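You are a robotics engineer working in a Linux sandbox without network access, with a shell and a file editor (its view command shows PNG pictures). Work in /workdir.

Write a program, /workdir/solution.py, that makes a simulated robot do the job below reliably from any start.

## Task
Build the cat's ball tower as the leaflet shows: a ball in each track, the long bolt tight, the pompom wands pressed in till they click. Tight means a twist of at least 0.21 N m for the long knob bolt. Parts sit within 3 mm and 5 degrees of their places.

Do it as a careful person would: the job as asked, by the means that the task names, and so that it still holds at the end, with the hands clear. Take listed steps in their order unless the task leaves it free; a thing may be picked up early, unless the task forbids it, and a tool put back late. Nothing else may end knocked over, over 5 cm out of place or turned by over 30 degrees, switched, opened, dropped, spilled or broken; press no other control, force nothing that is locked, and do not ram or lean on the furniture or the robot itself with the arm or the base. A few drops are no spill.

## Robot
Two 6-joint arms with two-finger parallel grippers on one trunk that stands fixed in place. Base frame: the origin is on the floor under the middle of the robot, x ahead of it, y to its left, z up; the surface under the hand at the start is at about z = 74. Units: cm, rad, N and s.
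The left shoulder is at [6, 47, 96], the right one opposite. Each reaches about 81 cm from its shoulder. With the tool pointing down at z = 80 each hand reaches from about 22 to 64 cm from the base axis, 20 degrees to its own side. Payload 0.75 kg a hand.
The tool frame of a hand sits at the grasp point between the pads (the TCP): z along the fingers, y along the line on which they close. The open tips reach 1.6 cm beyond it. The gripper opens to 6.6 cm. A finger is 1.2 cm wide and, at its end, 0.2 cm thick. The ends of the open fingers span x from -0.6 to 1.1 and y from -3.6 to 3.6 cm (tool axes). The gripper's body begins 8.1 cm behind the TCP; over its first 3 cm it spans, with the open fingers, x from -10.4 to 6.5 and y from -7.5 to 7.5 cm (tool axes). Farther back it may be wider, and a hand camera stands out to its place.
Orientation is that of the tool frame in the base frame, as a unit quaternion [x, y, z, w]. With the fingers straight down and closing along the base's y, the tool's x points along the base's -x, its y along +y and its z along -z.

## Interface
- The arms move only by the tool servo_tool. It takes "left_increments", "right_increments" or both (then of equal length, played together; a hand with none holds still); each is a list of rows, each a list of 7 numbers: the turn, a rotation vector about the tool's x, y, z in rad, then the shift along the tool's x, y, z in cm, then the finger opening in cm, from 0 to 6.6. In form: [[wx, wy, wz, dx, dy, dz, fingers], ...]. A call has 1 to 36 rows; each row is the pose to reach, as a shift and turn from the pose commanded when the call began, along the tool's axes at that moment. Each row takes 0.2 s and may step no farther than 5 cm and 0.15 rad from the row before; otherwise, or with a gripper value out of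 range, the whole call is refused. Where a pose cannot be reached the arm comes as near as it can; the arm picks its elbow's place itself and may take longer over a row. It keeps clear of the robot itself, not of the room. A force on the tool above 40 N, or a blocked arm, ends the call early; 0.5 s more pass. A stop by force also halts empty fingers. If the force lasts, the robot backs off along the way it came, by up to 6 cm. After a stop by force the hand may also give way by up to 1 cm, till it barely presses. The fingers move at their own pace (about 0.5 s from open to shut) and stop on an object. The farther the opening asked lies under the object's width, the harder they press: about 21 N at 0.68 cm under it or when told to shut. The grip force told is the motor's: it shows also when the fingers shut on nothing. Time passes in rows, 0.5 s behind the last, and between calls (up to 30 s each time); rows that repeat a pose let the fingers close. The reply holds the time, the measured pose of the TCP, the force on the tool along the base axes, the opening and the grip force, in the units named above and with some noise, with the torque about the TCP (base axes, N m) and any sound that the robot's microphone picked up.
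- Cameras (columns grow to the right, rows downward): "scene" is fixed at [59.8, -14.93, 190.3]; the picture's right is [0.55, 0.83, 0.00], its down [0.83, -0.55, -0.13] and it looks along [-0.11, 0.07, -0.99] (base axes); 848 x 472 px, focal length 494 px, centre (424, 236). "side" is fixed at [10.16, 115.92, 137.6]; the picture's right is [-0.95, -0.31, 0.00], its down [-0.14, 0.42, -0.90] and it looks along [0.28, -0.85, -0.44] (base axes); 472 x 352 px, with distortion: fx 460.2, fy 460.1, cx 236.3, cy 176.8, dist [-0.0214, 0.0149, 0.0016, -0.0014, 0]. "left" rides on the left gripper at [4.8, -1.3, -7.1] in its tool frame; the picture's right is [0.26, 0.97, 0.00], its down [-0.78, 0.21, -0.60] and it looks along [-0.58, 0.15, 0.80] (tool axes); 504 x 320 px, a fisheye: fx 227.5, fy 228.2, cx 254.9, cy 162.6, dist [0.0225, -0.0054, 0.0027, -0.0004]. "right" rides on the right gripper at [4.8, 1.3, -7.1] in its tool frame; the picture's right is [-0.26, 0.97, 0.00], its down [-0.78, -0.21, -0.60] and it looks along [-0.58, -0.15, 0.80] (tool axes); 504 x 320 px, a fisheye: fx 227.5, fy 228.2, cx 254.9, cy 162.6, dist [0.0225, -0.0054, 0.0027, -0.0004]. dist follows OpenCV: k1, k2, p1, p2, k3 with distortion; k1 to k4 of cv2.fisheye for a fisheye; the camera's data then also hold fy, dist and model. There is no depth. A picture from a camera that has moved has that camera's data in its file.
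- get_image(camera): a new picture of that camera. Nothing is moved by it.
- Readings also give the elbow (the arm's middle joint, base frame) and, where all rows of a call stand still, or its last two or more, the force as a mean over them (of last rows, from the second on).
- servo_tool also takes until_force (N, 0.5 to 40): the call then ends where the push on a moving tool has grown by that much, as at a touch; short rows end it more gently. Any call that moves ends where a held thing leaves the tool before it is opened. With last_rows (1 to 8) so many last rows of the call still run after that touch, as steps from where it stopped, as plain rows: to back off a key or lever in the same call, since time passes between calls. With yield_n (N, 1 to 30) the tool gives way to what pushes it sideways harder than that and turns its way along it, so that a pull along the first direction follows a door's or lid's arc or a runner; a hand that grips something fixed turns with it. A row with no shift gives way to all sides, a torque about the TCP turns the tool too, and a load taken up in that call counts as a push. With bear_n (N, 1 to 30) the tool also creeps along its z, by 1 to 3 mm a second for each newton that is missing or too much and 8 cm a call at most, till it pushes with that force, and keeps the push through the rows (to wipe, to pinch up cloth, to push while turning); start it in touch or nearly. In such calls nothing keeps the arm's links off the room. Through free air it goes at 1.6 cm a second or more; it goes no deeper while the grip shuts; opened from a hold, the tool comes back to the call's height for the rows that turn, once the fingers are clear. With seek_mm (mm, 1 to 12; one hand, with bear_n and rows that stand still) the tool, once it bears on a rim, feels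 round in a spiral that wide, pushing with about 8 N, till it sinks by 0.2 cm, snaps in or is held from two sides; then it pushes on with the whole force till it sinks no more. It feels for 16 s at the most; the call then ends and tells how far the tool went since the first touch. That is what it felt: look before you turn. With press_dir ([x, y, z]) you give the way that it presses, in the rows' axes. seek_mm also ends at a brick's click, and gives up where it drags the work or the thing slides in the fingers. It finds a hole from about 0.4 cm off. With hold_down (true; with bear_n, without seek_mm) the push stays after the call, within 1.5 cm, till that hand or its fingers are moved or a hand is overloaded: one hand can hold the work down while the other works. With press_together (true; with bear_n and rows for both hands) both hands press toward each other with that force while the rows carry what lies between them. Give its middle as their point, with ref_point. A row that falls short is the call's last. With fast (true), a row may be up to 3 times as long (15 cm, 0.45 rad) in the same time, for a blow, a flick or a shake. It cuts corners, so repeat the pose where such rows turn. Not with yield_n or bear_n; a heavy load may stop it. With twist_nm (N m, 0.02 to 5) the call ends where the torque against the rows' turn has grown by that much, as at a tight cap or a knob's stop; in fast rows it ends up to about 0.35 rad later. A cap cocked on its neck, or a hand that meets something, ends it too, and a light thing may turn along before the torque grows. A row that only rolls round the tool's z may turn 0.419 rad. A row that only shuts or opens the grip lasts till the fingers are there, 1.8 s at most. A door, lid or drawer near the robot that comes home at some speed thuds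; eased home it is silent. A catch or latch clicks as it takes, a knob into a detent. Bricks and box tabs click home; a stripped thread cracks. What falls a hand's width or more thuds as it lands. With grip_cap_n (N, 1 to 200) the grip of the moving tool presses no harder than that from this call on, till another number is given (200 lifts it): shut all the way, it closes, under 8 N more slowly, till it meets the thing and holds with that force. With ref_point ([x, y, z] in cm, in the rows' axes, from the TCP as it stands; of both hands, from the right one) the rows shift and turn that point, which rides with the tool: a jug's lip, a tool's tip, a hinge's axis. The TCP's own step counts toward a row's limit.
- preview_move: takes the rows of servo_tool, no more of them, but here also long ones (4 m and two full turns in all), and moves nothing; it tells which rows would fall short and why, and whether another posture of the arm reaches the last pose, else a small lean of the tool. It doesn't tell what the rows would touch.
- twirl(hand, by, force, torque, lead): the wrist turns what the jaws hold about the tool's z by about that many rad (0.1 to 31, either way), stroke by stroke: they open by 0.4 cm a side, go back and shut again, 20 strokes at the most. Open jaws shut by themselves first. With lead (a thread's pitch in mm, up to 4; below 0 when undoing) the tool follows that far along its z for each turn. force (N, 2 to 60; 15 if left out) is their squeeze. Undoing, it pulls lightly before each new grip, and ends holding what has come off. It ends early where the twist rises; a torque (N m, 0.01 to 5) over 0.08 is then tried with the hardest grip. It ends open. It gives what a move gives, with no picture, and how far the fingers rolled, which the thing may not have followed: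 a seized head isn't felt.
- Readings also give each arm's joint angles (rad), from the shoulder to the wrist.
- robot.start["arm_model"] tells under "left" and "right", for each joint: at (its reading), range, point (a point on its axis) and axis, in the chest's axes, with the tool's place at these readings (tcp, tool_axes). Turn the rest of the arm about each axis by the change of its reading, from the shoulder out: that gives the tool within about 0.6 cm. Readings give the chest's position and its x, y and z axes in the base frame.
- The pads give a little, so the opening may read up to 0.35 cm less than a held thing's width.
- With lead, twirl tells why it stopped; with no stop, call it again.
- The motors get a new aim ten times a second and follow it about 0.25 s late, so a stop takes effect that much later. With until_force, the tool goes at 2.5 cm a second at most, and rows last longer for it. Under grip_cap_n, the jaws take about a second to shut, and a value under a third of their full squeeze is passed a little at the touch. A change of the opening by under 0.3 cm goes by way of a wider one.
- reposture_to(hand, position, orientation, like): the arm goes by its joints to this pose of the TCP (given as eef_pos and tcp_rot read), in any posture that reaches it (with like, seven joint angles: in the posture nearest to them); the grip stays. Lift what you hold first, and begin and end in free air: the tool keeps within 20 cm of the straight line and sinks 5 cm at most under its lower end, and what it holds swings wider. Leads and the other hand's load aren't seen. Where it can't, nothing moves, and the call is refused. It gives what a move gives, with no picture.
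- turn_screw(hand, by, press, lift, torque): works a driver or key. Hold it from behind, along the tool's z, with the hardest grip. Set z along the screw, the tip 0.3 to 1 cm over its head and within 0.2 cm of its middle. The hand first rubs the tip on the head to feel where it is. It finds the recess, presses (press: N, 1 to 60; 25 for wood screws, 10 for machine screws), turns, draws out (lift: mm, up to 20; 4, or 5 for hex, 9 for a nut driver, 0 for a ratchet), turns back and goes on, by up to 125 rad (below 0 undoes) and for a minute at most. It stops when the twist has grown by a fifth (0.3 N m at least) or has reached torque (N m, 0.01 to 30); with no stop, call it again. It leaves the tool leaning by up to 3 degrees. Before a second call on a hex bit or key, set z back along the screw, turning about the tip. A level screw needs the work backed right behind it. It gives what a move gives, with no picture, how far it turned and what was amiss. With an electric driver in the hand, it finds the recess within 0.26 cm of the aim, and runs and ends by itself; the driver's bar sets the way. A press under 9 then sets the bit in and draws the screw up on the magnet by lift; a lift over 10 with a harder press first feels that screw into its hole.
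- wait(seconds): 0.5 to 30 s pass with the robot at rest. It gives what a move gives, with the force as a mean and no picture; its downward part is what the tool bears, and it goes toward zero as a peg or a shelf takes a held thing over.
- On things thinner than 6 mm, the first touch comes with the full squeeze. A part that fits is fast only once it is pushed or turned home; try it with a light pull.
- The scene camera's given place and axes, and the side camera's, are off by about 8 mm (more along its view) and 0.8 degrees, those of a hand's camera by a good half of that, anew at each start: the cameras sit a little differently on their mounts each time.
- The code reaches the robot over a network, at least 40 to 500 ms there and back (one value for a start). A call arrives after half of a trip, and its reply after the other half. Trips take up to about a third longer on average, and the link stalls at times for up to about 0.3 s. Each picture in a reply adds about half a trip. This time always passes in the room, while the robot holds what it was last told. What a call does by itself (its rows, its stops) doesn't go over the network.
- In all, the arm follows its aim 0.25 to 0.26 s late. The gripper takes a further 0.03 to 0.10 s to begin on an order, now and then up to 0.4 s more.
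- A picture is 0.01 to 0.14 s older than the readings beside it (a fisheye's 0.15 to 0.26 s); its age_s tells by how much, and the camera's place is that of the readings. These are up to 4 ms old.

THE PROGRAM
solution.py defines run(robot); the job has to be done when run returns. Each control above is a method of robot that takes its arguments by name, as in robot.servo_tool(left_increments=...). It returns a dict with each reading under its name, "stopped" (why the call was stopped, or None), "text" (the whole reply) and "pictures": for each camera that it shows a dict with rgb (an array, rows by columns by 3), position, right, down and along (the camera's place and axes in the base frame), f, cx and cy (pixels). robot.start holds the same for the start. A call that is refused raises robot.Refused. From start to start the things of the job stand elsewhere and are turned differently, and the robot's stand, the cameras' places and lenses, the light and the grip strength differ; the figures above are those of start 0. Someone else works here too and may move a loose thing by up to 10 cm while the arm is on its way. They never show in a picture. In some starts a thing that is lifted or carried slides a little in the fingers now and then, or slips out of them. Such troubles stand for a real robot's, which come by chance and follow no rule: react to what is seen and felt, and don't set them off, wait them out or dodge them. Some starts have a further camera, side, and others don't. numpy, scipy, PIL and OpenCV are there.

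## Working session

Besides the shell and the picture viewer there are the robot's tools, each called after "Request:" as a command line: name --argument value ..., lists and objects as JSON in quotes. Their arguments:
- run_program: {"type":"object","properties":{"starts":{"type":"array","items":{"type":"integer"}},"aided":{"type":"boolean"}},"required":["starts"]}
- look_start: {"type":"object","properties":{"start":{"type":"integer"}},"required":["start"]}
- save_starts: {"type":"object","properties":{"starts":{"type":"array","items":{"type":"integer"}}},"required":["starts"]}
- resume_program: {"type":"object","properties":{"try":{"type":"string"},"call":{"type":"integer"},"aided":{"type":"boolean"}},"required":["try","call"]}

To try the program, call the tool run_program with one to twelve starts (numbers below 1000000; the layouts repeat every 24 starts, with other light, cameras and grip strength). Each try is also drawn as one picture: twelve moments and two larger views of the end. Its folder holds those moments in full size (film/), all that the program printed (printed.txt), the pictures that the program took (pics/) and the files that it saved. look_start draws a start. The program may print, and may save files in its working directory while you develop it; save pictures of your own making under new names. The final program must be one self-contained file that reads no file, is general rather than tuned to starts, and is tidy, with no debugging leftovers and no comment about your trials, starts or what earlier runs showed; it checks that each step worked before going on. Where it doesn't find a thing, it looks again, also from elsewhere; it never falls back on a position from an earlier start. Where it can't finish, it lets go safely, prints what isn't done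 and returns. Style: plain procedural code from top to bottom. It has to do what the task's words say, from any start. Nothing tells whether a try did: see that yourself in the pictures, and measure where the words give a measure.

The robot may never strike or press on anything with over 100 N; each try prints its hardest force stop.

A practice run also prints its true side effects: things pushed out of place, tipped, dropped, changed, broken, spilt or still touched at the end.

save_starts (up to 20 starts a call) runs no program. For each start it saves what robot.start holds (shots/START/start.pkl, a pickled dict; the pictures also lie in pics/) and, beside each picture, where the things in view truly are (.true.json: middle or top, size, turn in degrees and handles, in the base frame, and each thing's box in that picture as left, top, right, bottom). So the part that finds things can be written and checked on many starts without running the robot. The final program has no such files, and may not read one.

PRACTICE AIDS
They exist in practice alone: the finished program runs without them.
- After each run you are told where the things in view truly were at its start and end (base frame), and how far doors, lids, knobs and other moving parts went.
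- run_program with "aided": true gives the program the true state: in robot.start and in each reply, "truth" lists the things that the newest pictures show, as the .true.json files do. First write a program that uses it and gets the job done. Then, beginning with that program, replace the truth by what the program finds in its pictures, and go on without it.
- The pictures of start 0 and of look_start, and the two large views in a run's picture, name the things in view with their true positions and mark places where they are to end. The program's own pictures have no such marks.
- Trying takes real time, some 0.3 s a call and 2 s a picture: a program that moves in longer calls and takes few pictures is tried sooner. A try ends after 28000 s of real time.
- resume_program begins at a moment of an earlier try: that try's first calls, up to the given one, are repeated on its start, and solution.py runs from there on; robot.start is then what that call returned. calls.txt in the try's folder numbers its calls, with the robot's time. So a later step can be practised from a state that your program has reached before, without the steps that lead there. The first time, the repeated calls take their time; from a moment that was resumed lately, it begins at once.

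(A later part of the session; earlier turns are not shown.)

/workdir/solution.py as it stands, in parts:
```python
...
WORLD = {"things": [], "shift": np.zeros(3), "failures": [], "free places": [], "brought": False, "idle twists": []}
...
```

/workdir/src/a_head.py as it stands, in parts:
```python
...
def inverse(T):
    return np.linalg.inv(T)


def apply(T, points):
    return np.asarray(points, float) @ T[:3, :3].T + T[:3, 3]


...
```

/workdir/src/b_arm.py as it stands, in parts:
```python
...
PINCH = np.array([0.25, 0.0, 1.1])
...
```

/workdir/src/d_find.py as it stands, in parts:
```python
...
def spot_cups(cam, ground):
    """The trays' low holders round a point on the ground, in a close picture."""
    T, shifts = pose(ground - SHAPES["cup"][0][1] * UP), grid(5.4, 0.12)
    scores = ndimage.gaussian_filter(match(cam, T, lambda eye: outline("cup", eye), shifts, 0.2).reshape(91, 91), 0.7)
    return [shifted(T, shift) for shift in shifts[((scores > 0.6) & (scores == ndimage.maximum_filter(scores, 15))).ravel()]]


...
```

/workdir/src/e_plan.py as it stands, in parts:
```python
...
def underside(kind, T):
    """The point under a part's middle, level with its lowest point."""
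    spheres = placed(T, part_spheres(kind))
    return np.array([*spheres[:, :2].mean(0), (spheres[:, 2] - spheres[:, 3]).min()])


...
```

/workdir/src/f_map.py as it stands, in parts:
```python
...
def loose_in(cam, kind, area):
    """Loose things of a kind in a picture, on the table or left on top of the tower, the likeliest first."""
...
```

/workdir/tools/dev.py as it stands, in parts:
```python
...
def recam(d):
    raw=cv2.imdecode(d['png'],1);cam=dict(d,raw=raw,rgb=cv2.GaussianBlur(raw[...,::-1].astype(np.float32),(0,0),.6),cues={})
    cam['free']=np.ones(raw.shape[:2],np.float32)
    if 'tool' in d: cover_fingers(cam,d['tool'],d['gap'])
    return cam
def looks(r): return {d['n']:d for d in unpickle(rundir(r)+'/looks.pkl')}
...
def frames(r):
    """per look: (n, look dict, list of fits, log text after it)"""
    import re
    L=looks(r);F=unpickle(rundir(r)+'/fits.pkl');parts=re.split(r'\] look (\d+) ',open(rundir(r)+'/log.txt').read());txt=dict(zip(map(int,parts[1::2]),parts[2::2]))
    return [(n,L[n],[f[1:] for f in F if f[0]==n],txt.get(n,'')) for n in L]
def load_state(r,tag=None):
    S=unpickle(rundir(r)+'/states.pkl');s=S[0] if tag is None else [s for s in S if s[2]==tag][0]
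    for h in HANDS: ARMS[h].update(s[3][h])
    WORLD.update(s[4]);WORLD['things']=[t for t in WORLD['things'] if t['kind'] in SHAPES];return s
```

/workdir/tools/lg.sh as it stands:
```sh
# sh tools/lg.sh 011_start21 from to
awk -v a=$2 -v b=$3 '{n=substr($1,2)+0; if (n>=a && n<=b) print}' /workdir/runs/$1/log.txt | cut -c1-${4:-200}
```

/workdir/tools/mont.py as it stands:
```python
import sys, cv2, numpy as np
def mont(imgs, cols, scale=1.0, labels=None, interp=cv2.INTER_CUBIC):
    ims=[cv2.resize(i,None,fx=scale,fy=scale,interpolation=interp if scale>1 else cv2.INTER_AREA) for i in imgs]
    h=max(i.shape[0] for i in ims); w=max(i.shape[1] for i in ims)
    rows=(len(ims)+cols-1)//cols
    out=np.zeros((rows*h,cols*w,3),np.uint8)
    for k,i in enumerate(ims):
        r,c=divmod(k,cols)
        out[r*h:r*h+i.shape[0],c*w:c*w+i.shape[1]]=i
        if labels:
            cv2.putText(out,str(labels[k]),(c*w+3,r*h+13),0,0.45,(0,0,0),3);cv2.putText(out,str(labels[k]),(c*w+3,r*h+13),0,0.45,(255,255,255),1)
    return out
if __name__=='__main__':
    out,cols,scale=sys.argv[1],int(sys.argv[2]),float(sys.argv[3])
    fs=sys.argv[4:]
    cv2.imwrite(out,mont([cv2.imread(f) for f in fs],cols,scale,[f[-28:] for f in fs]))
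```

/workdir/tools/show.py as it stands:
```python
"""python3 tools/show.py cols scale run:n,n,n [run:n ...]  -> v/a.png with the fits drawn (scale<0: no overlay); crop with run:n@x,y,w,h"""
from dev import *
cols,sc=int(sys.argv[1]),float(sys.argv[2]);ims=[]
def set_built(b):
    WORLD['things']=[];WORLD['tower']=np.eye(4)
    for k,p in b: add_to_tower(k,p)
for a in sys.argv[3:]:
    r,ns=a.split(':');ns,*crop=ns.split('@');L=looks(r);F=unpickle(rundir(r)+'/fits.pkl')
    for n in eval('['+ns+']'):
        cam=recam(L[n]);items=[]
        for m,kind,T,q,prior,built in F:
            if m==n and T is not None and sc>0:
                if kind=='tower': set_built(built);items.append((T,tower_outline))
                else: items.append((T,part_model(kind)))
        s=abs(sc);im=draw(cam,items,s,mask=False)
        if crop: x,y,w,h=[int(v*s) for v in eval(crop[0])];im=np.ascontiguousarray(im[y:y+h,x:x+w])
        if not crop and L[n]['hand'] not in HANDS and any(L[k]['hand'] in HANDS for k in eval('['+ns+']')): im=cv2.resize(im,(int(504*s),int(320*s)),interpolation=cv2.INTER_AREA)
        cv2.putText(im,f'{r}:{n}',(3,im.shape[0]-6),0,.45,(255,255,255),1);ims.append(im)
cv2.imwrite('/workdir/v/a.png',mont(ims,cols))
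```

```bash
cd /workdir && cat > tools/t.py <<'E'
from dev import *
r='016_86';load_state(r,12)
F={n:(d,f) for n,d,f,t in frames(r)}
for n0,ns in ((156,(157,158,159)),(161,(162,163,164)),(170,(171,172,173)),(177,(178,179,180))):
    for n in (n0,)+ns:
        d,f=F[n];f=[x for x in f if x[0]=='post']
        if not f or 'tool' not in d: continue
        cam=recam(d);T=max(f,key=lambda x:x[2])[1]
        cups=spot_cups(cam,underside('post',T))
        g=inverse(T)@d['tool']
        print(n,'pinch',apply(g,PINCH),'gap',d['gap'],'cups',[apply(inverse(T),C[:3,3]).round(1) for C in cups])
E
python3 tools/t.py; sed -n 771,785p runs/016_start86/log.txt | cut -c1-200; python3 tools/show.py 3 1 016_86:164,173,180
```

```text
156 pinch [ 7.91  0.64 -3.19] gap 6.55 cups [array([0.4, 1.8, 2.1]), array([ 0.3,  1.2, -2.9])]
157 pinch [ 9.36  0.22 -1.83] gap 6.55 cups [array([0.4, 1.8, 1.9]), array([ 0.3,  1.2, -2.9])]
158 pinch [ 3.74 -0.03  0.64] gap 2.34 cups [array([0.4, 1.8, 1.9]), array([ 0.3,  1.2, -2.9])]
159 pinch [ 0.61 -0.02  1.39] gap 2.38 cups [array([ 0.4,  1.3, -3. ])]
161 pinch [ 8.34 -0.3   2.87] gap 6.59 cups [array([0.4, 1.8, 2.1]), array([ 0.4,  1.3, -2.8])]
162 pinch [ 9.32 -1.62  0.79] gap 6.59 cups [array([0.3, 1.8, 2.1]), array([ 0.4,  1.2, -2.7])]
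163 pinch [ 3.63 -0.52  1.47] gap 2.27 cups [array([0.3, 1.8, 2. ]), array([ 0.4,  1.3, -2.8])]
164 pinch [ 0.46 -0.13  1.39] gap 2.27 cups [array([ 0.5,  1.3, -2.8])]
170 pinch [ 7.92 -0.29  0.67] gap 6.59 cups [array([0.4, 1.8, 2.1]), array([ 0.3,  1.3, -2.7])]
171 pinch [9.79 0.1  1.23] gap 6.59 cups [array([0.3, 1.8, 2.1]), array([ 0.4,  1.3, -2.8])]
172 pinch [ 3.82 -0.08  1.4 ] gap 2.38 cups [array([0.3, 1.8, 2. ]), array([ 0.5,  1.2, -2.8])]
173 pinch [ 0.64 -0.1   1.35] gap 2.41 cups [array([ 0.4,  1.3, -2.8])]
177 pinch [ 8.14 -0.13 -1.09] gap 6.59 cups [array([0.3, 1.8, 2.1]), array([ 0.5,  1.3, -2.7])]
178 pinch [ 9.86 -0.48  3.59] gap 6.59 cups [array([0.3, 1.8, 2.1]), array([ 0.5,  1.3, -2.8])]
179 pinch [ 3.68 -0.23  2.42] gap 2.27 cups [array([0.3, 1.8, 2.1]), array([ 0.5,  1.3, -2.7])]
180 pinch [ 0.65 -0.17  1.56] gap 2.3 cups [array([ 0.5,  1.3, -2.7])]
[603 839s] pick post left [45.13 18.44 75.24] 17.27 lean 75.0 z 1.05 lying
[605 845s] look 161 left
[605 845s]   fit post q 0.82 [45.24 17.86 75.7 ] axis [ 0.1  -1.    0.01] [-0.14 -0.08  0.46 -0.31 -0.03 -0.63]
[605 845s]   fit post q 0.82 [45.24 17.86 75.7 ] axis [ 0.1  -1.    0.01] [ 0.11 -0.58  0.46 -0.31 -0.03 -0.63]
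[607 847s] look 162 left
[607 847s]   fit post q 0.78 [45.61 17.52 76.23] axis [ 0.09 -1.    0.02] [ 0.12  0.17  0.53 -0.74 -0.07 -0.63]
[607 847s]   fit post q 0.78 [45.61 17.52 76.23] axis [ 0.09 -1.    0.02] [ 0.37 -0.33  0.53 -0.74 -0.07 -0.63]
[608 850s] trim [ 0.08  0.02 -0.06  0.3   0.02 -0.25]
[609 850s] look 163 left
[609 850s]   fit post q 0.81 [45.56 17.89 76.09] axis [ 0.1  -0.99  0.03] [-0.05  0.37 -0.14 -0.46 -0.05  0.89]
[610 852s] trim [-0.14  0.12 -0.4   0.2   0.23  0.29]
[611 852s] look 164 left
[611 852s]   fit post q 0.76 [45.53 18.08 76.02] axis [ 0.11 -0.99  0.03] [-0.03  0.18 -0.08 -0.11 -0.01  0.4 ]
[613 854s] trim [-0.18  0.27 -0.47  0.76  0.48 -0.16]
[613 854s] TROUBLE the fingers do not get to the post 
```

View /workdir/v/a.png

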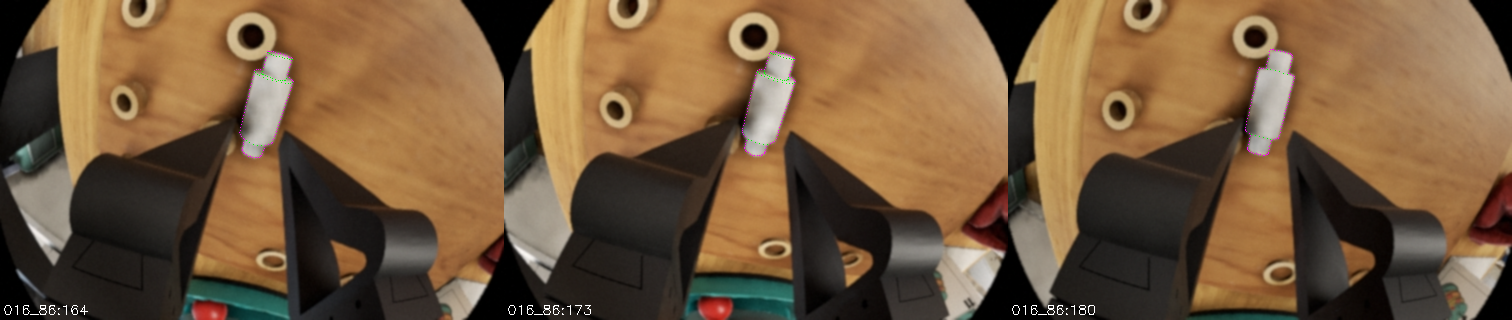

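```bash
cd /workdir && sh tools/lg.sh 016_start95 532 566 170 | grep -v "trim" | head -50; echo; for r in runs/016_*; do echo $r; grep -h "stroke\|readings\|tight" $r/log.txt | tail -3 | cut -c1-220; done
```

```text
[532 1006s] look 155 right
[532 1006s]   fit tower q 0.84 [ 47.89 -16.4   77.11] axis [-0. -0.  1.] [ 0.2  -0.11  0.07  0.03 -0.01  0.03]
[532 1006s]   tilt right [-0.65 -0.11 -0.08]
[532 1006s]   fit post q 0.76 [-1.2  -1.97 11.45] axis [0.01 0.02 1.  ] [ 0.    0.1  -0.05 -1.09  0.83  0.02]
[532 1006s]   fit post q 0.74 [-1.26 -2.1  11.54] axis [ 0.   -0.01  1.  ] [-0.06 -0.02 -0.86  0.39  0.12 -1.77]
[532 1006s] seat post [ 0.    0.1  -0.05] 0.05 1.38 0.76
[532 1006s] STATE 13
[534 1011s] look 156 scene
[534 1011s]   fit tower q 0.86 [ 47.69 -15.62  76.76] axis [-0.02  0.    1.  ] 
[534 1011s] survey {'base': [], 'wide': [], 'narrow': [], 'roof': [94], 'ball': [], 'wand': [91, 90, 89], 'bolt': [88], 'post': []} 0
[534 1011s] pick ball left [44.15 32.35 76.28] -0.68 lean 0.0 z 0.0 
[536 1018s] look 157 left
[536 1018s]   fit ball q 0.27 [41.79 34.8  76.1 ] axis [ 0. -0.  1.] [ 0.13 -0.55 -0.18  0.    0.   -0.  ]
[536 1018s]   fit ball q 0.27 [41.79 34.8  76.1 ] axis [ 0. -0.  1.] [-2.37  2.45 -0.18  0.    0.   -0.  ]
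[536 1018s]   fit ball q 0.29 [41.76 34.74 76.35] axis [0. 0. 1.] [-0.1  -0.24  0.11 -0.    0.01  0.  ]
[536 1018s]   fit ball q 0.37 [44.24 33.49 75.97] axis [ 0. -0.  1.] [ 0.03  0.02 -0.22  0.    0.    0.  ]
[536 1018s] TROUBLE the ball is not where it was seen 
[539 1024s] look 158 scene
[539 1024s]   fit tower q 0.87 [ 47.68 -15.63  76.78] axis [-0.02  0.    1.  ] 
[539 1024s] survey {'base': [], 'wide': [], 'narrow': [], 'roof': [94], 'ball': [], 'wand': [91, 90, 90], 'bolt': [87], 'post': []} 0
[540 1024s] look 159 side
[540 1024s] pick ball left [47.08 39.44 76.15] -1.12 lean 38.0 z 0.0 
[542 1034s] look 160 left
[542 1034s]   fit ball q 0.37 [48.43 42.41 75.43] axis [ 0. -0.  1.] [ 0.36  0.22 -0.72 -0.    0.    0.  ]
[542 1034s]   fit ball q 0.37 [48.43 42.41 75.43] axis [ 0. -0.  1.] [ 1.36  2.97 -0.72 -0.    0.    0.  ]
[542 1034s]   fit ball q 0.33 [48.33 41.83 75.78] axis [-0.  0.  1.] [ 0.42  0.43 -0.53 -0.02 -0.01 -0.01]
[542 1034s] TROUBLE the ball is not where it was seen 
[545 1043s] look 161 scene
[545 1043s]   fit tower q 0.87 [ 47.69 -15.63  76.77] axis [-0.02  0.    1.  ] 
[545 1043s] survey {'base': [], 'wide': [], 'narrow': [], 'roof': [94], 'ball': [], 'wand': [91, 90, 88], 'bolt': [87], 'post': []} 0
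[546 1043s] look 162 side
[546 1043s] pick ball left [51.74 36.84 76.26] -0.95 lean 28.0 z 0.0 
[548 1052s] look 163 left
[548 1052s]   fit ball q 0.21 [49.76 35.94 76.7 ] axis [ 0. -0.  1.] [-0.23 -0.16  0.44  0.    0.   -0.  ]
[548 1052s]   fit ball q 0.21 [49.76 35.94 76.7 ] axis [ 0. -0.  1.] [-1.98 -0.91  0.44  0.    0.   -0.  ]
[548 1052s]   fit ball q 0.26 [50.03 36.39 75.85] axis [ 0. -0.  1.] [ 0.18  0.14 -0.33  0.01  0.    0.01]
[548 1052s] TROUBLE the ball is not where it was seen 
[551 1059s] look 164 scene
[551 1059s]   fit tower q 0.87 [ 47.68 -15.63  76.78] axis [-0.02  0.    1.  ] 
[551 1059s] survey {'base': [], 'wide': [], 'narrow': [], 'roof': [94], 'ball': [], 'wand': [91, 90, 88], 'bolt': [86], 'post': []} 0
[552 1059s] look 165 side
[552 1059s] pick ball left [51.77 36.83 76.24] -0.99 lean 28.0 z 0.0 
[554 1068s] look 166 left
[554 1068s]   fit ball q 0.32 [49.62 36.01 76.85] axis [-0. -0.  1.] [-0.4  -0.07  0.61  0.   -0.    0.  ]
[554 1068s]   fit ball q 0.32 [49.62 36.01 76.85] axis [-0. -0.  1.] [-2.15 -0.82  0.61  0.   -0.    0.  ]
[554 1068s]   fit ball q 0.32 [49.61 35.99 76.88] axis [-0. -0.  1.] [-0.17 -0.14  0.38  0.   -0.    0.  ]
[554 1068s] TROUBLE the ball is not where it was seen 
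[557 1075s] look 167 scene
[557 1075s]   fit tower q 0.87 [ 47.69 -15.63  76.77] axis [-0.02  0.    1.  ] 
[557 1075s] survey {'base': [], 'wide': [], 'narrow': [], 'roof': [94], 'ball': [], 'wand': [91, 90, 89], 'bolt': [86], 'post': []} 0

runs/016_start72
[719 1225s] stroke 17 61.54 h 0.03 tower [52.35 -5.69] -1.0 idle [-0.01] 0.28 [0.  0.9 8.4] [-90.0, -91.0]
[727 1236s] readings [0.29 0.25 0.18]
[727 1236s] stroke 18 22.0 h 0.0 tower [52.35 -5.55] -0.81 idle [-0.01] 0.24 [-10.3 -11.7   1.7] [-90.0, -91.0]
runs/016_start74
[337 513s]   !! servo_tool {'stopped': 'stopped in row 10 (right hand): the force on the tool passed its limit at 46 N (the readings are from after the stop); the commanded pose is now the measured one'}
runs/016_start78
[993 1624s] stroke 15 90.0 h 0.1 tower [ 52.06 -20.47] -6.44 idle [0.07] 0.12 [13.8  9.6  3.1] [-94.0, -94.0, -177.0]
[1002 1640s] readings [0.39 0.33 0.29]
[1002 1640s] stroke 16 73.45 h -0.1 tower [ 52.09 -20.47] -7.08 idle [0.07] 0.34 [-1.2  0.5  7.5] [-94.0, -94.0, 158.0]
runs/016_start79
[751 1253s] stroke 22 50.57 h -0.1 tower [52.39 -0.8 ] -4.74 idle [-0.02] 0.26 [ -7.2 -14.    4.8] [-90.0, 146.0]
[761 1266s] readings [0.41 0.31 0.36]
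[761 1266s] stroke 23 25.32 h -0.1 tower [52.58 -0.8 ] -5.44 idle [-0.02] 0.36 [ -6.3 -11.2   4.5] [-90.0, 146.0]
runs/016_start82
[822 1441s] stroke 20 64.52 h 0.22 tower [ 47.47 -25.89] 0.04 idle [0.12] 0.28 [9.  7.2 2. ] [-90.0, -90.0, 160.0]
[830 1452s] readings [0.28 0.23 0.26]
[830 1452s] stroke 21 22.0 h 0.12 tower [ 47.54 -25.94] 0.04 idle [0.12] 0.25 [ 1.9  0.1 -5.6] [-90.0, -90.0, 158.0]
runs/016_start83
[862 1400s] stroke 16 79.6 h 0.1 tower [ 52.42 -25.92] -4.99 idle [0.15] 0.25 [ 9.7  5.4 -1. ] [-90.0, -92.0]
[870 1411s] readings [0.29 0.25 0.24]
[870 1411s] stroke 17 31.26 h 0.08 tower [ 52.47 -25.97] -4.91 idle [0.15] 0.26 [14.2  6.1  3.3] [-90.0, -92.0]
runs/016_start86
runs/016_start87
runs/016_start89
[806 1286s] stroke 18 48.7 h 0.03 tower [ 47.47 -20.89] 1.95 idle [0.09] 0.24 [11.5  9.7  1.4] [-90.0, -92.0]
[814 1297s] readings [0.29 0.26 0.19]
[814 1297s] stroke 19 33.62 h 0.15 tower [ 47.5  -20.88] 1.69 idle [0.09] 0.25 [6.  7.  0.4] [-90.0, -92.0]
runs/016_start91
[707 1234s] stroke 15 90.0 h 0.2 tower [47.43 -6.22] 0.47 idle [0.07] 0.04 [ -9.9 -12.1   0.2] [-90.0, 30.0]
[715 1250s] readings [0.42 0.31 0.3 ]
[715 1250s] stroke 16 90.0 h 0.05 tower [47.45 -6.22] -0.29 idle [0.07] 0.34 [ -9.2 -12.6   0.9] [-90.0, 29.0]
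runs/016_start92
[764 1357s] stroke 21 51.04 h -0.1 tower [52.32 -0.69] -1.07 idle [-0.02] 0.28 [ -7.  -12.3   2.4] [-89.0, 30.0]
[772 1369s] readings [0.32 0.23 0.31]
[772 1369s] stroke 22 22.0 h 0.0 tower [52.26 -0.64] -0.89 idle [-0.02] 0.28 [ -8.5 -11.3   2.2] [-89.0, 30.0]
runs/016_start95
[893 1749s] stroke 16 90.0 h -0.1 tower [ 47.1  -15.51] -4.74 idle [0.11] 0.29 [13.5 11.5  2.2] [-90.0, 147.0, 15.0]
[903 1764s] readings [0.3  0.21 0.18]
[903 1764s] stroke 17 22.0 h 0.2 tower [ 47.2  -15.55] -5.64 idle [0.11] 0.23 [ 4.2  4.4 -0.5] [-90.0, 147.0, 14.0]
```

```bash
cd /workdir && cat src/h_fit.py
```

```text
# ---------------------------------------------------------------- guiding a part by sight
# Poses named X, goal or place are in the tower's frame, whose origin is the middle of the base's top.
# Each arm keeps the tower's pose as it follows from that arm's own readings.

def part_now(hand):
    return inverse(ARMS[hand]["tower"]) @ ARMS[hand]["tool"] @ ARMS[hand]["load"]["grip"]


def tool_for(hand, X):
    return ARMS[hand]["tower"] @ X @ inverse(ARMS[hand]["load"]["grip"])


def sight(robot, hand):
    """Measures with a hand's own camera where its part is."""
    arm, load = ARMS[hand], ARMS[hand]["load"]
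    cam, inward = look(robot, hand), inverse(arm["tower"])
    if not out_of_sight(apply(inward @ arm["tool"], foot_of(hand)) + 0.5 * UP, apply(inward, [cam["T"][:3, 3]]))[0]:
        see_load(cam, hand)
    see_tower(hand, cam, [(load["kind"], arm["tool"] @ load["grip"], 2)])
    note_part(hand)  # dev


def viewpoints(hand, marks, busy):
    """Poses from which a free hand sees these points while the other works at the poses busy, and their costs."""
    arm, worker, count = ARMS[hand], ARMS[other(hand)], 8000
    heading, rise, distance, roll = DICE.uniform([0, 22 * DEG, 20, 0], [2 * np.pi, 52 * DEG, 38, 2 * np.pi], (count, 4)).T
    eyes = marks[0] + distance[:, None] * (level(heading) * np.cos(rise)[:, None] + UP * np.sin(rise)[:, None])
    along = unit(unit(marks - eyes[:, None]).mean(1) + DICE.normal(0, 0.14, (count, 3)))
    right = unit(np.cross(along, UP))
    right = right * np.cos(roll)[:, None] + np.cross(along, right) * np.sin(roll)[:, None]
    views = np.tile(np.eye(4), (count, 1, 1))
    views[:, :3] = np.stack([right, np.cross(along, right), along, eyes], 2)
    tools = views @ inverse(arm["mount"])
    in_sight = sample(arm["eye"]["free"], project(arm["eye"], (marks - tools[:, None, :3, 3]) @ tools[:, :3, :3]))
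    cost = 0.2 * distance + ((rise - 36 * DEG) / (12 * DEG)) ** 2 + 10 * (2 - in_sight.mean(1) - in_sight[:, 0])
    keep = np.argsort(cost + strain(hand, tools))[:900]
    tools, eyes, cost = tools[keep], eyes[keep], cost[keep]

    body = np.concatenate([placed(busy, hand_spheres(worker["gap"])[3::4]), placed(busy, PALM), link_spheres(other(hand), busy)], 1)
    load = placed(busy @ worker["load"]["grip"], part_spheres(worker["load"]["kind"]))
    own = np.concatenate([placed(tools, hand_spheres(6.6)[::4]), placed(tools, PALM), link_spheres(hand, tools)], 1)
    apart = np.minimum(between(own, np.vstack([*body, *load])), room_for(hand, tools, 6.6) + 1)
    lines = eyes[:, None] + (marks[0] - eyes[:, None]) * np.linspace(0, 0.8, 12)[:, None]
    hidden = between(np.concatenate([lines, 0 * lines[..., :1]], 2), body[-1])
    cost += effort(hand, tools, 6.6) + np.where(apart > 3, 0.5 * np.maximum(6 - apart, 0) ** 2, np.inf)
    if not np.isfinite(cost.min()):
        raise Trouble("the free hand finds no place to watch from")
    return tools, cost + np.maximum(3.5 - hidden, 0) ** 2


def watch(robot, hand, margin, viewpoint=None):
    """A picture of this hand's part by the other hand, in the tower's frame; taken from a new viewpoint if one is given."""
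    arm, load, watcher = ARMS[hand], ARMS[hand]["load"], ARMS[other(hand)]
    if viewpoint is not None:
        watcher.update(opening=6.6, tower=WORLD["tower"])
        travel(robot, other(hand), viewpoint)
        note("view", apply(inverse(WORLD["tower"]), (viewpoint @ watcher["mount"])[:3, 3]))  # dev
    # Blur makes a bright disc look larger, and so nearer, unless its edges are sought in linear light.
    cam = dict(look(robot, other(hand)), gamma=2.2 if load["kind"] in DISCS else 1.0)
    part, free = watcher["tower"] @ part_now(hand), cam["free"].copy()
    cover_fingers(cam, part @ inverse(load["grip"]), arm["gap"])
    cover_spheres(cam, placed(part @ inverse(load["grip"]), PALM), 0.3)
    see_tower(other(hand), cam, [(load["kind"], part, margin)], viewpoint is None)
    return dict(cam, T=inverse(watcher["tower"]) @ cam["T"], free=free if load["kind"] == "bolt" else cam["free"])


def watch_disc(robot, hand, span=0.5):
    """Measures with the other hand's camera where this hand's disc is."""
    arm, load = ARMS[hand], ARMS[hand]["load"]
    cam = watch(robot, hand, int(3 + 6 * span))
    X, quality = see_part(cam, load["kind"], part_now(hand), span, 5 * DEG)
    X, quality = best_of((X, quality), fit_disc(cam, X, load["kind"], 1.5))
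    if quality < 0.4:
        raise Trouble(f"the {load['kind']} is not to be seen over the tower")
    R = arm["tower"][:3, :3] @ X[:3, :3]
    part = pose(apply(arm["tool"], PINCH) - R @ apply(inverse(load["grip"]), PINCH), R)
    load["grip"], arm["tower"] = inverse(arm["tool"]) @ part, part @ inverse(X)
    note_part(hand)  # dev


def watch_bolt(robot, hand, span=0.4):
    """Measures where the bolt is: its own hand sees how the fingers stand to the tower, the other sees it from the side."""
    arm, load = ARMS[hand], ARMS[hand]["load"]
    rim = apply(inverse(arm["tool"]) @ arm["tower"] @ top_disc()["place"], circle(0 * UP, SHAPES["roof"][0][0], 36, "", 0)[0])
    if sample(arm["eye"]["free"], project(arm["eye"], rim)).mean() > 0.2:
        sight(robot, hand)
    cam = watch(robot, hand, int(3 + 6 * span))
    hole = apply(top_disc()["place"], SHAPES["roof"][1][2] * UP)
    cover_spheres(cam, [(*apply(inverse(arm["tower"]) @ arm["tool"], PINCH), 1.0), (*hole, 0.5)], 0)
    T, quality = see_rod(dict(cam, T=arm["tower"] @ cam["T"]), "bolt", arm["tool"], load["grip"], span)
    if quality < 0.35:
        raise Trouble("the bolt is not to be seen over the tower")
    grip = inverse(arm["tool"]) @ T
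    if apply(part_now(hand), SHAPES["bolt"][0][1] * UP)[2] < hole[2] + 1.0:
        # So near the hole the tip cannot be told from it, and the bolt counts as not having slid.
        grip = grip @ pose(UP * (apply(inverse(grip), PINCH) - apply(inverse(load["grip"]), PINCH)))
    load["grip"] = grip
    note("  grip", apply(inverse(load["grip"]), PINCH), load["grip"][:3, 2])  # dev
    note_part(hand)  # dev


def see_knob(hand, cam, place, highest):
    """The middle of the knob of the bolt in the tower, up to this height over its place; None where there is no knob."""
    def paleness(shifts):
        side = 1.5 * level(bearing((cam["T"] - T)[:3, 3]) + np.linspace(-0.8, 0.8, 7)) + T[:3, 3]
        return np.maximum(sample(cam["rgb"], project(cam, side + shifts[:, None])).max(2).mean(1) - 55, 0) / 120

    arm, model = ARMS[hand], part_model("knob")
    see_tower(hand, cam, [("knob", arm["tower"] @ raised(place, height), 4) for height in (0, 1)])
    T = arm["tower"] @ place
    shifts = grid(1.2, 0.2, np.arange(-0.4, highest, 0.2))
    shifts = shifts[length(shifts[:, :2]) < 0.35 + 0.06 * shifts[:, 2]]
    scores = match(cam, T, model, shifts, 0.3) - paleness(shifts) - 0.15 * (shifts[:, 2] > 2.5)
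    shifts = shifts[scores.argmax()] + grid(0.3, 0.06, np.linspace(-0.3, 0.3, 9))
    scores = agreement(cam, T, model, shifts) + match(cam, T, model, shifts, 0.15) - paleness(shifts)
    scores -= length(shifts[:, :2]) / (3 + np.abs(shifts[:, 2]))
    keep_fit(cam, "knob", shifted(T, shifts[scores.argmax()]), scores.max(), T)  # dev
    return T[:3, 3] + shifts[scores.argmax()] if scores.max() > 0.7 else None


def clicked():
    """Whether the present part has been heard to snap in, and not to pop out again."""
    sounds = " ".join(SOUNDS)
    return max(sounds.rfind("snap"), sounds.rfind("click")) > sounds.rfind("pop")


def seated(hand, cam, kind, goal, still=False):
    """Whether a hand's picture shows a part that has been let go in its place."""
    arm = ARMS[hand]
    see_tower(hand, cam, [(kind, arm["tower"] @ goal, 6)], still)
    cam = dict(cam, T=inverse(arm["tower"]) @ cam["T"])
    for thing in things("built", kind):
        if length((thing["place"] - cam["T"])[:3, 3]) < length((goal - cam["T"])[:3, 3]):
            cover_part(cam, kind, thing["place"])
    X, quality = best_of(*(see_part(cam, kind, raised(goal, height), 0.2) for height in (0, PIN)))
    offset, tilt, way = (X - goal)[:3, 3], np.arccos(min(X[2, 2], 1)) / DEG, unit((goal - cam["T"])[:3, 3])
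    offset -= (0.65 if kind in DISCS else 1) * (offset @ way) * way
    note("seat", kind, (X - goal)[:3, 3], length(offset), tilt, quality)  # dev
    return quality > 0.45 and length(offset) < 0.3 and tilt < (2.5 if kind in DISCS else 6)


def ball_in_track(robot, place):
    """Whether the scene camera shows a red patch of a ball's size anywhere along the top track."""
    survey(robot)
    patch = np.vstack([0 * UP, level(np.arange(8) * np.pi / 4)])
    centres = np.vstack([circle(place[2, 3] * UP, place[0, 3] + out, 120, "", 0)[0] for out in (-0.5, 0, 0.5)])
    red = sample(cue(WORLD["view"], "red"), project(WORLD["view"], apply(WORLD["tower"], centres[:, None] + patch)))
    note("ball score", np.percentile(red, 30, axis=1).max())  # dev
    return np.percentile(red, 30, axis=1).max() > 1.5


def in_place(robot, kind, place):
    """Takes a fresh look at whether a part is in its place."""
    if kind == "wand":
        return clicked()
    if kind in ("ball", "bolt"):
        return (ball_in_track if kind == "ball" else sink_bolt)(robot, place)
    point = apply(WORLD["tower"], place[:3, 3])
    hand = nearest_hand(point)
    short = (13 if kind in DISCS else 3) * level(bearing(point - ARMS[hand]["shoulder"]))
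    cam = look_down(robot, hand, point - short, 9, 25)
    return cam is not None and seated(hand, cam, kind, place)


# ---------------------------------------------------------------- fitting parts

def hover(robot, hand, goal, height):
    ARMS[hand]["tower"], WORLD["brought"] = WORLD["tower"], True
    travel(robot, hand, tool_for(hand, raised(goal, height)))


def height_over(hand, goal):
    return part_now(hand)[2, 3] - goal[2, 3]


def foot_of(hand):
    """The middle of the part's lower end, in the tool's frame."""
    load = ARMS[hand]["load"]
    return apply(load["grip"], SHAPES[load["kind"]][0][1] * UP)


def steer(robot, hand, X, within):
    adjust(robot, hand, tool_for(hand, X), foot_of(hand), within)


def lower(robot, hand, X, stride=0.12):
    """Inches the part down to this pose, slowly while it is off its line, and no more than a light push where it is stopped."""
    tool, foot = tool_for(hand, X), foot_of(hand)
    way, trace = 0.5 - miss_at(hand, tool, foot)[2], []
    for _ in range(22):
        miss = miss_at(hand, tool, foot)
        trace.append("%.1f/%.1f" % (10 * length(miss[:2]), -10 * miss[2]))  # dev
        if miss[2] > -0.04 or way < 0 or resting(hand):
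            break
        miss[2] = -stride * np.clip(2 - length(miss[:2]) / (0.8 * stride), 0.2, 1)
        way += miss[2]
        inch(robot, hand, miss, foot)
    note("lower", *trace)  # dev


def bear_down(robot, hand, way, force):
    """Goes straight down by the way that is left, and pushes there with this force."""
    tool = ARMS[hand]["tool"]
    path = joints(hand, np.array([raised(tool, -max(way, 0) * share) for share in (0.35, 0.7, 1, 1, 1)]))
    return follow(robot, hand, path, -force * np.linspace(0.2, 1, 5)[:, None] * UP, free=False, until_force=40)


def thread_pins(robot, hand, goal, measure):
    """Lowers a part from just above its place until pins and holes have met."""
    def offset():
        return miss_at(hand, tool_for(hand, shifted(goal, error)), foot_of(hand))

    arm, kind, error = ARMS[hand], ARMS[hand]["load"]["kind"], np.zeros(3)
    for attempt in range(8):
        for again in range(3):
            if again or attempt:
                glide(robot, hand, tool_for(hand, shifted(goal, (PIN + 1.8) * UP + error)), 1.5)
            steer(robot, hand, shifted(goal, (PIN + 0.55) * UP + error), 0.3)
            measure(robot, hand)
            shoulder_sinking = arm["play"][1] > 0
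            if length(offset() * [1, 1, 0, 12, 12, 6]) < 0.55 and shoulder_sinking:
                break
        aside = error + level(attempt * 2.4) * 0.2 * (attempt > 1)
        lower(robot, hand, shifted(goal, aside + (PIN - 0.5) * UP))
        if kind == "wand" and clicked():
            return
        measure(robot, hand)
        over = height_over(hand, goal) - PIN
        upright = part_now(hand)[2, 2] > np.cos((5 if kind in DISCS else 14) * DEG)
        if over < -0.22 and length(offset()[:2]) < 0.8 and upright:
            note("threaded", kind, attempt)  # dev
            return
        # The part stands on top of its place, so what it seems to be off in height is an error along the line of sight.
        seer = arm if measure is sight else ARMS[other(hand)]
        way = apply(goal, SHAPES[kind][0][1] * UP) - (inverse(seer["tower"]) @ seer["tool"] @ seer["mount"])[:3, 3]
        over -= 2 * length(part_now(hand)[:2, 2]) * (kind in DISCS)
        error = 0.75 * np.clip(over * way / min(way[2], -2), -0.5, 0.5) * [1, 1, 0]
        note("  error", error)  # dev
        glide(robot, hand, raised(arm["tool"], 1.8), 1.0)
        measure(robot, hand)
    raise Trouble(f"the {kind} does not go into its place")


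def fit_post(robot, kind, place):
    hand, goal = fetch(robot, kind, place)
    hover(robot, hand, goal, 5.5)
    sight(robot, hand)
    thread_pins(robot, hand, goal, sight)
    bear_down(robot, hand, height_over(hand, goal), 6)
    relax(robot, hand)
    let_go(robot, hand)
    return seated(hand, look(robot, hand), kind, goal)


def fit_wand(robot, kind, place):
    """Sets a wand into its hole and presses it in till it clicks."""
    hand, goal = fetch(robot, kind, place)
    hover(robot, hand, goal, 5.5)
    sight(robot, hand)
    thread_pins(robot, hand, goal, sight)
    for force in (4, 8, 12, 16):
        if not clicked():
            bear_down(robot, hand, height_over(hand, goal), force)
            note_part(hand, "pushed")  # dev
    relax(robot, hand, 0.3)
    if not clicked():
        raise Trouble("the wand does not click in")
    let_go(robot, hand)
    seated(hand, look(robot, hand), kind, goal)  # dev
    return clicked()


def fit_ball(robot, kind, place):
    hand, goal = fetch(robot, kind, place)
    hover(robot, hand, goal, 5.0)
    sight(robot, hand)
    steer(robot, hand, raised(goal, 1.8), 0.3)
    sight(robot, hand)
    steer(robot, hand, raised(goal, 0.2), 0.2)
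    let_go(robot, hand)
    return ball_in_track(robot, place)


def fit_disc_on_posts(robot, kind, place):
    hand, goal = fetch(robot, kind, place)
    hover(robot, hand, goal, 9.0)
    radius = SHAPES[kind][0][0]
    marks = np.vstack([0 * UP, circle(0 * UP, radius, 12, "", 0)[0], circle(-5 * UP, radius + 1.5, 12, "", 0)[0]])
    busy = np.array([tool_for(hand, raised(goal, height)) for height in (9, 6, 3, 0)])
    tools, costs = viewpoints(other(hand), apply(WORLD["tower"] @ goal, marks), busy)
    watch(robot, hand, 12, tools[costs.argmin()])
    glide(robot, hand, tool_for(hand, raised(goal, 4.0)))
    watch_disc(robot, hand, 2.5)
    steer(robot, hand, raised(goal, 3.0), 0.5)
    thread_pins(robot, hand, goal, watch_disc)
    bear_down(robot, hand, height_over(hand, goal), 8 if kind == "roof" else 1)
    if kind == "roof":
        # The pins have play, and the knob will drag the roof the other way.
        turn_about(robot, hand, ARMS[hand]["tower"][:3, 3], 2 * DEG)
    relax(robot, hand)
    watch_disc(robot, hand)  # dev
    let_go(robot, hand)
    return seated(other(hand), look(robot, other(hand)), kind, goal, True)


def fit_bolt(robot, kind, place):
    """Feeds the bolt through the roof as far as the fingers can follow, and lets it slide on down."""
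    hand, goal = fetch(robot, kind, place)
    mouth = raised(goal, SHAFT - PIN)
    tip, along = apply(mouth, SHAPES[kind][0][1] * UP), (mouth @ inverse(ARMS[hand]["load"]["grip"]))[:3, 2]
    steeper = unit(level(bearing(along)) - 0.9 * UP)
    hover(robot, hand, pose(tip - 7 * steeper, swing(along, steeper)) @ pose(-tip) @ mouth, PIN)
    sight(robot, hand)
    steer(robot, hand, shifted(mouth, (PIN + 1.2) * UP - 3 * along), 0.5)
    marks = np.vstack([np.outer([0, -1, 1, 2, 3, 18, 19, 20, 21], UP), circle(-2.2 * UP, 7, 10, "", 0)[0]])
    busy = np.array([ARMS[hand]["tool"]] + [tool_for(hand, raised(mouth, height)) for height in (5, -2, 1.5)])
    tools, costs = viewpoints(other(hand), apply(WORLD["tower"] @ goal, marks), busy)
    ways = unit((tools @ ARMS[other(hand)]["mount"] - WORLD["tower"])[:, :2, 3])
    watch(robot, hand, 12, tools[(costs + 2 / (0.01 + (ways @ busy[0, :2, 1]) ** 2)).argmin()])
    watch_bolt(robot, hand, 1.6)
    glide(robot, hand, tool_for(hand, raised(mouth, PIN + 2.0)), 1.5)
    watch_bolt(robot, hand, 0.64)
    thread_pins(robot, hand, mouth, watch_bolt)
    lowest = BOLT_RELEASE - apply(inverse(ARMS[hand]["load"]["grip"]), PINCH)[2]
    X = part_now(hand)
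    lower(robot, hand, raised(X, lowest - height_over(hand, goal)), 0.25)
    if height_over(hand, goal) > SHAFT - 1.3:
        raise Trouble("the bolt does not go through the roof")
    relax(robot, hand)
    WORLD["things"].append({"kind": "mast", "state": "fixed", "T": WORLD["tower"] @ place})
    ARMS[hand]["load"] = None
    for opening in (1.0, 1.1, 5.5):
        fingers(robot, hand, opening)
        look(robot, other(hand))  # dev
    glide(robot, hand, drawn_back(ARMS[hand]["tool"], 6), 1.8)
    return sink_bolt(robot, place)


def sink_bolt(robot, place):
    """Whether the bolt is down in the tower. Where its tip has caught on a disc, the knob is lifted, centred and let go."""
    hand = nearest_hand(WORLD["tower"][:3, 3])
    arm, misses = ARMS[hand], 0
    for attempt in range(10):
        cam = look_down(robot, hand, apply(WORLD["tower"], place[:3, 3]), 14 + 3 * misses, 45)
        knob = cam and see_knob(hand, cam, place, SHAFT - 1)
        seat = apply(arm["tower"], place[:3, 3])
        down = knob is not None and knob[2] - seat[2] < 2.5
        if knob is None or down or misses > 1:
            WORLD["things"] = [thing for thing in WORLD["things"] if thing["kind"] != "mast"]
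            return down
        note("stuck", knob - seat)  # dev
        start, angle = plan_strokes(hand, knob, things("fixed", "mast"))
        grasp = pinching(0 * UP, rot_z(-angle * (attempt % 2)) @ start[:3, :3])
        travel(robot, hand, drawn_back(pose(knob) @ grasp, 7))
        close_in(robot, hand, "knob", pose(knob), grasp, (0,))
        fingers(robot, hand, 0, grip_cap_n=10)
        misses += arm["gap"] < 2.5
        aside = (seat - knob) * [1, 1, 0] + 0.3 * level(attempt * 2.4) * (attempt > 1)
        glide(robot, hand, shifted(arm["tool"], aside + UP), 1.0, free=False)
        fingers(robot, hand, 6.6, grip_cap_n=200)
        glide(robot, hand, drawn_back(arm["tool"], 6), 1.8)
    raise Trouble("the bolt does not go through the discs")


def plan_strokes(hand, knob, skip):
    """The tool's pose on the knob at the start of a stroke, with as little lean as the reach allows, and the stroke's angle."""
    toward, best = bearing(knob - ARMS[hand]["shoulder"]), (np.inf, None, 0)
    for lean in range(0, 46, 5):
        for half in (45, 35, 25):
            tools = np.array([pinching(knob, aim(toward + turn * DEG, lean * DEG)) for turn in np.linspace(half, -half, 7)])
            cost = effort(hand, tools, 4.5, backs=(3,), skip=next(iter(skip), None)).max() + lean / 6 + 90 / half
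            best = min(best, (cost, tools[0], 2 * half * DEG), key=lambda choice: choice[0])
    if not np.isfinite(best[0]):
        raise Trouble("no hand can turn the bolt's knob")
    note("strokes", best[0], np.arccos(-best[1][2, 2]) / DEG, best[2] / DEG)  # dev
    return best[1:]


def grip_knob(robot, hand, place, R):
    """Shuts the fingers on the bolt's knob, lightly enough to slip before the thread suffers. Gives the knob's middle."""
    arm = ARMS[hand]
    for _ in range(3):
        knob = see_knob(hand, look(robot, hand), place, 2.5)
        if knob is None:
            raise Trouble("the bolt's knob is not to be seen")
        tool = pinching(knob + 0.2 * UP, R)
        near = length(miss_at(hand, tool, PINCH)[:3]) < 0.6
        adjust(robot, hand, tool, within=0.17)
        if near:
            break
    fingers(robot, hand, 0, grip_cap_n=23)
    if not 2.6 < arm["gap"] < 3.5:
        raise Trouble("the fingers missed the bolt's knob")
    return knob


def turn_about(robot, hand, centre, angle):
    """Turns the tool about the upright through a point, pressing so that the tower does not turn along."""
    tools = [pose(centre, rot_z(turn)) @ pose(-centre) @ ARMS[hand]["tool"] for turn in np.linspace(0, angle, 24)]
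    path = paced(hand, joints(hand, np.array(tools)), 3.5)
    follow(robot, hand, path, np.tile(-4.5 * UP, (len(path), 1)), free=False)


def read_twist(robot, hand):
    """The twist at the end of a stroke, beyond what the wrist's friction showed there while the bolt ran free."""
    arm, idle, readings = ARMS[hand], WORLD["idle twists"], []
    for again in range(3):
        if again:
            send(robot, hand, [arm["command"]])
        readings.append(arm["torque"] @ arm["tool"][:3, 2] / arm["tool"][2, 2])
        twist = np.mean(readings) - np.median(idle or readings)
        if twist < 0.12 or len(idle) < 3:
            idle += readings
            return np.clip(twist, 0, 0.12)
    note("readings", np.array(readings) - np.median(idle))  # dev
    return twist


def tighten_bolt(robot, place):
    """Screws the knob down in strokes that all end in one posture, shorter ones as the twist rises."""
    hand = nearest_hand(WORLD["tower"][:3, 3])
    arm = ARMS[hand]
    start, longest = plan_strokes(hand, apply(WORLD["tower"] @ place, 0.6 * UP), things("built", "bolt"))
    arm.update(opening=4.8, tower=WORLD["tower"])
    travel(robot, hand, drawn_back(start, 4))
    R, angle, twist, tight = start[:3, :3], longest, 0.0, False
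    for _ in range(int(7 * 2 * np.pi / longest)):
        knob = grip_knob(robot, hand, place, R)
        turn_about(robot, hand, knob, -angle)
        before, twist = twist, read_twist(robot, hand)
        note("stroke", _, angle / DEG, "h", knob[2] - (arm["tower"] @ place)[2, 3], "tower", arm["tower"][:2, 3], bearing(arm["tower"][:3, 0]) / DEG, "idle", np.array(WORLD["idle twists"][-1:]), twist, arm["force"], [t["yaw"] for t in DEV.get("truth") or [] if t["name"] in ("long knob bolt", "tower roof", "ball tower base")])  # dev
        relax(robot, hand)
        fingers(robot, hand, 4.8, grip_cap_n=200)
        tight = twist > TIGHT + 0.1 or min(before, twist) > TIGHT + 0.01
        if tight:
            break
        angle = np.clip((TIGHT + 0.13 - twist) / TWIST_RISE, 22 * DEG, longest)
        R = rot_z(angle - longest) @ start[:3, :3]
        glide(robot, hand, pinching(knob + 0.2 * UP, R), 4.4)
    glide(robot, hand, drawn_back(arm["tool"], 5), 1.8)
    if not tight:
        raise Trouble("the bolt does not get tight")
```

```bash
cd /workdir && sh tools/lg.sh 016_start95 557 575 150 | grep -v "trim" | head -16; grep -h "survey\|pick ball" runs/016_start95/log.txt | cut -c1-150 | sed 's/.base.: \[\], //' | head -24; python3 tools/show.py 2 0.9 016_95:0,156
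```

```text
[557 1075s] look 167 scene
[557 1075s]   fit tower q 0.87 [ 47.69 -15.63  76.77] axis [-0.02  0.    1.  ] 
[557 1075s] survey {'base': [], 'wide': [], 'narrow': [], 'roof': [94], 'ball': [], 'wand': [91, 90, 89], 'bolt': [86], 'post': []} 0
[558 1075s] look 168 side
[558 1075s]   rank [66.29  6.4  76.23] left 15.28 15.28
[558 1075s] pick ball left [66.29  6.4  76.23] -3.06 lean 53.0 z 0.0 
[560 1084s] look 169 left
[560 1084s]   fit ball q 0.79 [65.53  5.71 75.94] axis [ 0. -0.  1.] [ 0.24  0.06 -0.3   0.    0.    0.  ]
[560 1084s]   fit ball q 0.79 [65.53  5.71 75.94] axis [ 0. -0.  1.] [-0.76 -0.69 -0.3   0.    0.    0.  ]
[563 1089s] look 170 left
[563 1089s]   fit ball q 0.62 [65.82  5.79 76.11] axis [ 0. -0.  1.] [ 0.3   0.08  0.17  0.   -0.    0.  ]
[569 1098s] gap ball 3.42
[571 1101s] look 171 left
[571 1101s]   fit ball q 0.84 [65.66  5.86 81.44] axis [-0.01  0.    1.  ] [-0.22 -0.01  0.13 -0.    0.   -0.  ]
[571 1101s]   grip [ 0.19 -0.06 -0.18] [-0.79 -0.   -0.61]
[571 1101s] placing 3.85
[4 8s] survey {'wide': [75], 'narrow': [86], 'roof': [94], 'ball': [91, 91], 'wand': [91, 90, 89], 'bolt': [88], 'post': [93, 93, 93, 93, 
[11 30s] survey {'wide': [76], 'narrow': [87], 'roof': [94], 'ball': [91, 91], 'wand': [91, 89, 89], 'bolt': [88], 'post': [93, 93, 93, 93
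[15 44s] survey {'wide': [76], 'narrow': [87], 'roof': [94], 'ball': [91, 91], 'wand': [91, 90, 90], 'bolt': [88], 'post': [93, 93, 93, 93
[49 101s] survey {'wide': [77], 'narrow': [87], 'roof': [94], 'ball': [91, 91], 'wand': [91, 91, 89], 'bolt': [88], 'post': [93, 93, 93, 9
[83 159s] survey {'wide': [77], 'narrow': [87], 'roof': [94], 'ball': [91, 91], 'wand': [91, 90, 90], 'bolt': [88], 'post': [93, 93, 93, 9
[117 216s] survey {'wide': [76], 'narrow': [87], 'roof': [94], 'ball': [91, 91], 'wand': [91, 90, 90], 'bolt': [88], 'post': [93, 93, 93, 
[117 216s] pick ball right [54.79  0.48 76.18] -0.92 lean 38.0 z 0.0 
[136 261s] survey {'wide': [77], 'narrow': [86], 'roof': [94], 'ball': [91], 'wand': [91, 90, 89], 'bolt': [88], 'post': [93, 93, 93, 93, 
[137 261s] survey {'wide': [76], 'narrow': [86], 'roof': [94], 'ball': [91], 'wand': [91, 91, 90], 'bolt': [88], 'post': [93, 93, 93, 93, 
[195 366s] survey {'wide': [], 'narrow': [87], 'roof': [94], 'ball': [91], 'wand': [91, 91, 89], 'bolt': [87], 'post': [93, 93, 93, 93, 91
[227 418s] survey {'wide': [], 'narrow': [87], 'roof': [94], 'ball': [91], 'wand': [91, 90, 88], 'bolt': [87], 'post': [93, 93, 93, 91, 91
[259 479s] survey {'wide': [], 'narrow': [87], 'roof': [94], 'ball': [91], 'wand': [91, 90, 88], 'bolt': [87], 'post': [93, 93, 91, 91]} 0
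[264 498s] survey {'wide': [], 'narrow': [86], 'roof': [94], 'ball': [91], 'wand': [91, 89, 89], 'bolt': [86], 'post': [93, 93, 93, 91]} 1
[313 591s] survey {'wide': [], 'narrow': [86], 'roof': [94], 'ball': [91], 'wand': [91, 91, 88], 'bolt': [87], 'post': [93, 91, 89]} 1
[313 591s] pick ball right [30.29 -9.32 76.17] -0.4 lean 15.0 z 0.0 
[333 641s] survey {'wide': [], 'narrow': [86], 'roof': [94], 'ball': [], 'wand': [91, 90, 89], 'bolt': [87], 'post': [93, 93, 90]} 1
[334 641s] survey {'wide': [], 'narrow': [86], 'roof': [94], 'ball': [], 'wand': [91, 90, 90], 'bolt': [87], 'post': [93, 93, 91]} 1
[379 722s] survey {'wide': [], 'narrow': [], 'roof': [94], 'ball': [], 'wand': [91, 90, 89], 'bolt': [86], 'post': [93, 91, 90]} 1
[432 817s] survey {'wide': [], 'narrow': [], 'roof': [94], 'ball': [], 'wand': [91, 90, 88], 'bolt': [86], 'post': [93, 92]} 1
[482 910s] survey {'wide': [], 'narrow': [], 'roof': [94], 'ball': [], 'wand': [91, 89, 89], 'bolt': [86], 'post': [93]} 1
[534 1011s] survey {'wide': [], 'narrow': [], 'roof': [94], 'ball': [], 'wand': [91, 90, 89], 'bolt': [88], 'post': []} 0
[534 1011s] pick ball left [44.15 32.35 76.28] -0.68 lean 0.0 z 0.0 
[539 1024s] survey {'wide': [], 'narrow': [], 'roof': [94], 'ball': [], 'wand': [91, 90, 90], 'bolt': [87], 'post': []} 0
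[540 1024s] pick ball left [47.08 39.44 76.15] -1.12 lean 38.0 z 0.0 Traceback (most recent call last):
  File "/workdir/tools/show.py", line 10, in <module>
    cam=recam(L[n]);items=[]
              ~^^^
KeyError: 0
```

View /workdir/v/a.png

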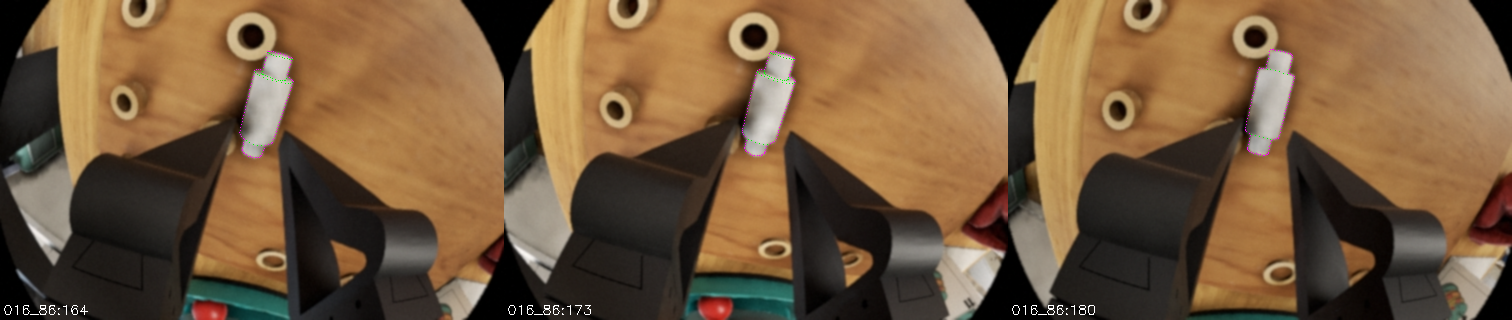

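```bash
cd /workdir && python3 tools/show.py 3 1 016_95:156@400,150,440,320 016_95:168,169; cat > tools/t.py <<'E'
from dev import *
r='016_95';load_state(r,13);WORLD['absences']=[]
L=looks(r)
for n in (156,159):
    cam=recam(L[n])
    print(n,[(round(t['score'],2),t['T'][:2,3].round(1)) for t in loose_in(cam,'ball',WORLD['area'])[:8]])
E
python3 tools/t.py
```

```text
156 [(np.float64(0.62), array([44.2, 32.4])), (np.float64(0.53), array([66.2,  6.8])), (np.float64(0.5), array([41.7, 34.6])), (np.float64(0.5), array([65.6, 11.8])), (np.float64(0.48), array([50.9, 36.7])), (np.float64(0.46), array([43.6, 40.2])), (np.float64(0.4), array([ 50.5, -65. ])), (np.float64(0.4), array([ 28.5, -63.7]))]
159 [(np.float64(0.68), array([51.8, 36.9])), (np.float64(0.64), array([47.2, 39.3])), (np.float64(0.6), array([66.3,  6.4])), (np.float64(0.57), array([ 24.9, -64.5])), (np.float64(0.51), array([45. , 32.2])), (np.float64(0.49), array([ 47. , -66.1])), (np.float64(0.47), array([41.9, 34.2])), (np.float64(0.44), array([ 25.3, -12.4]))]
```

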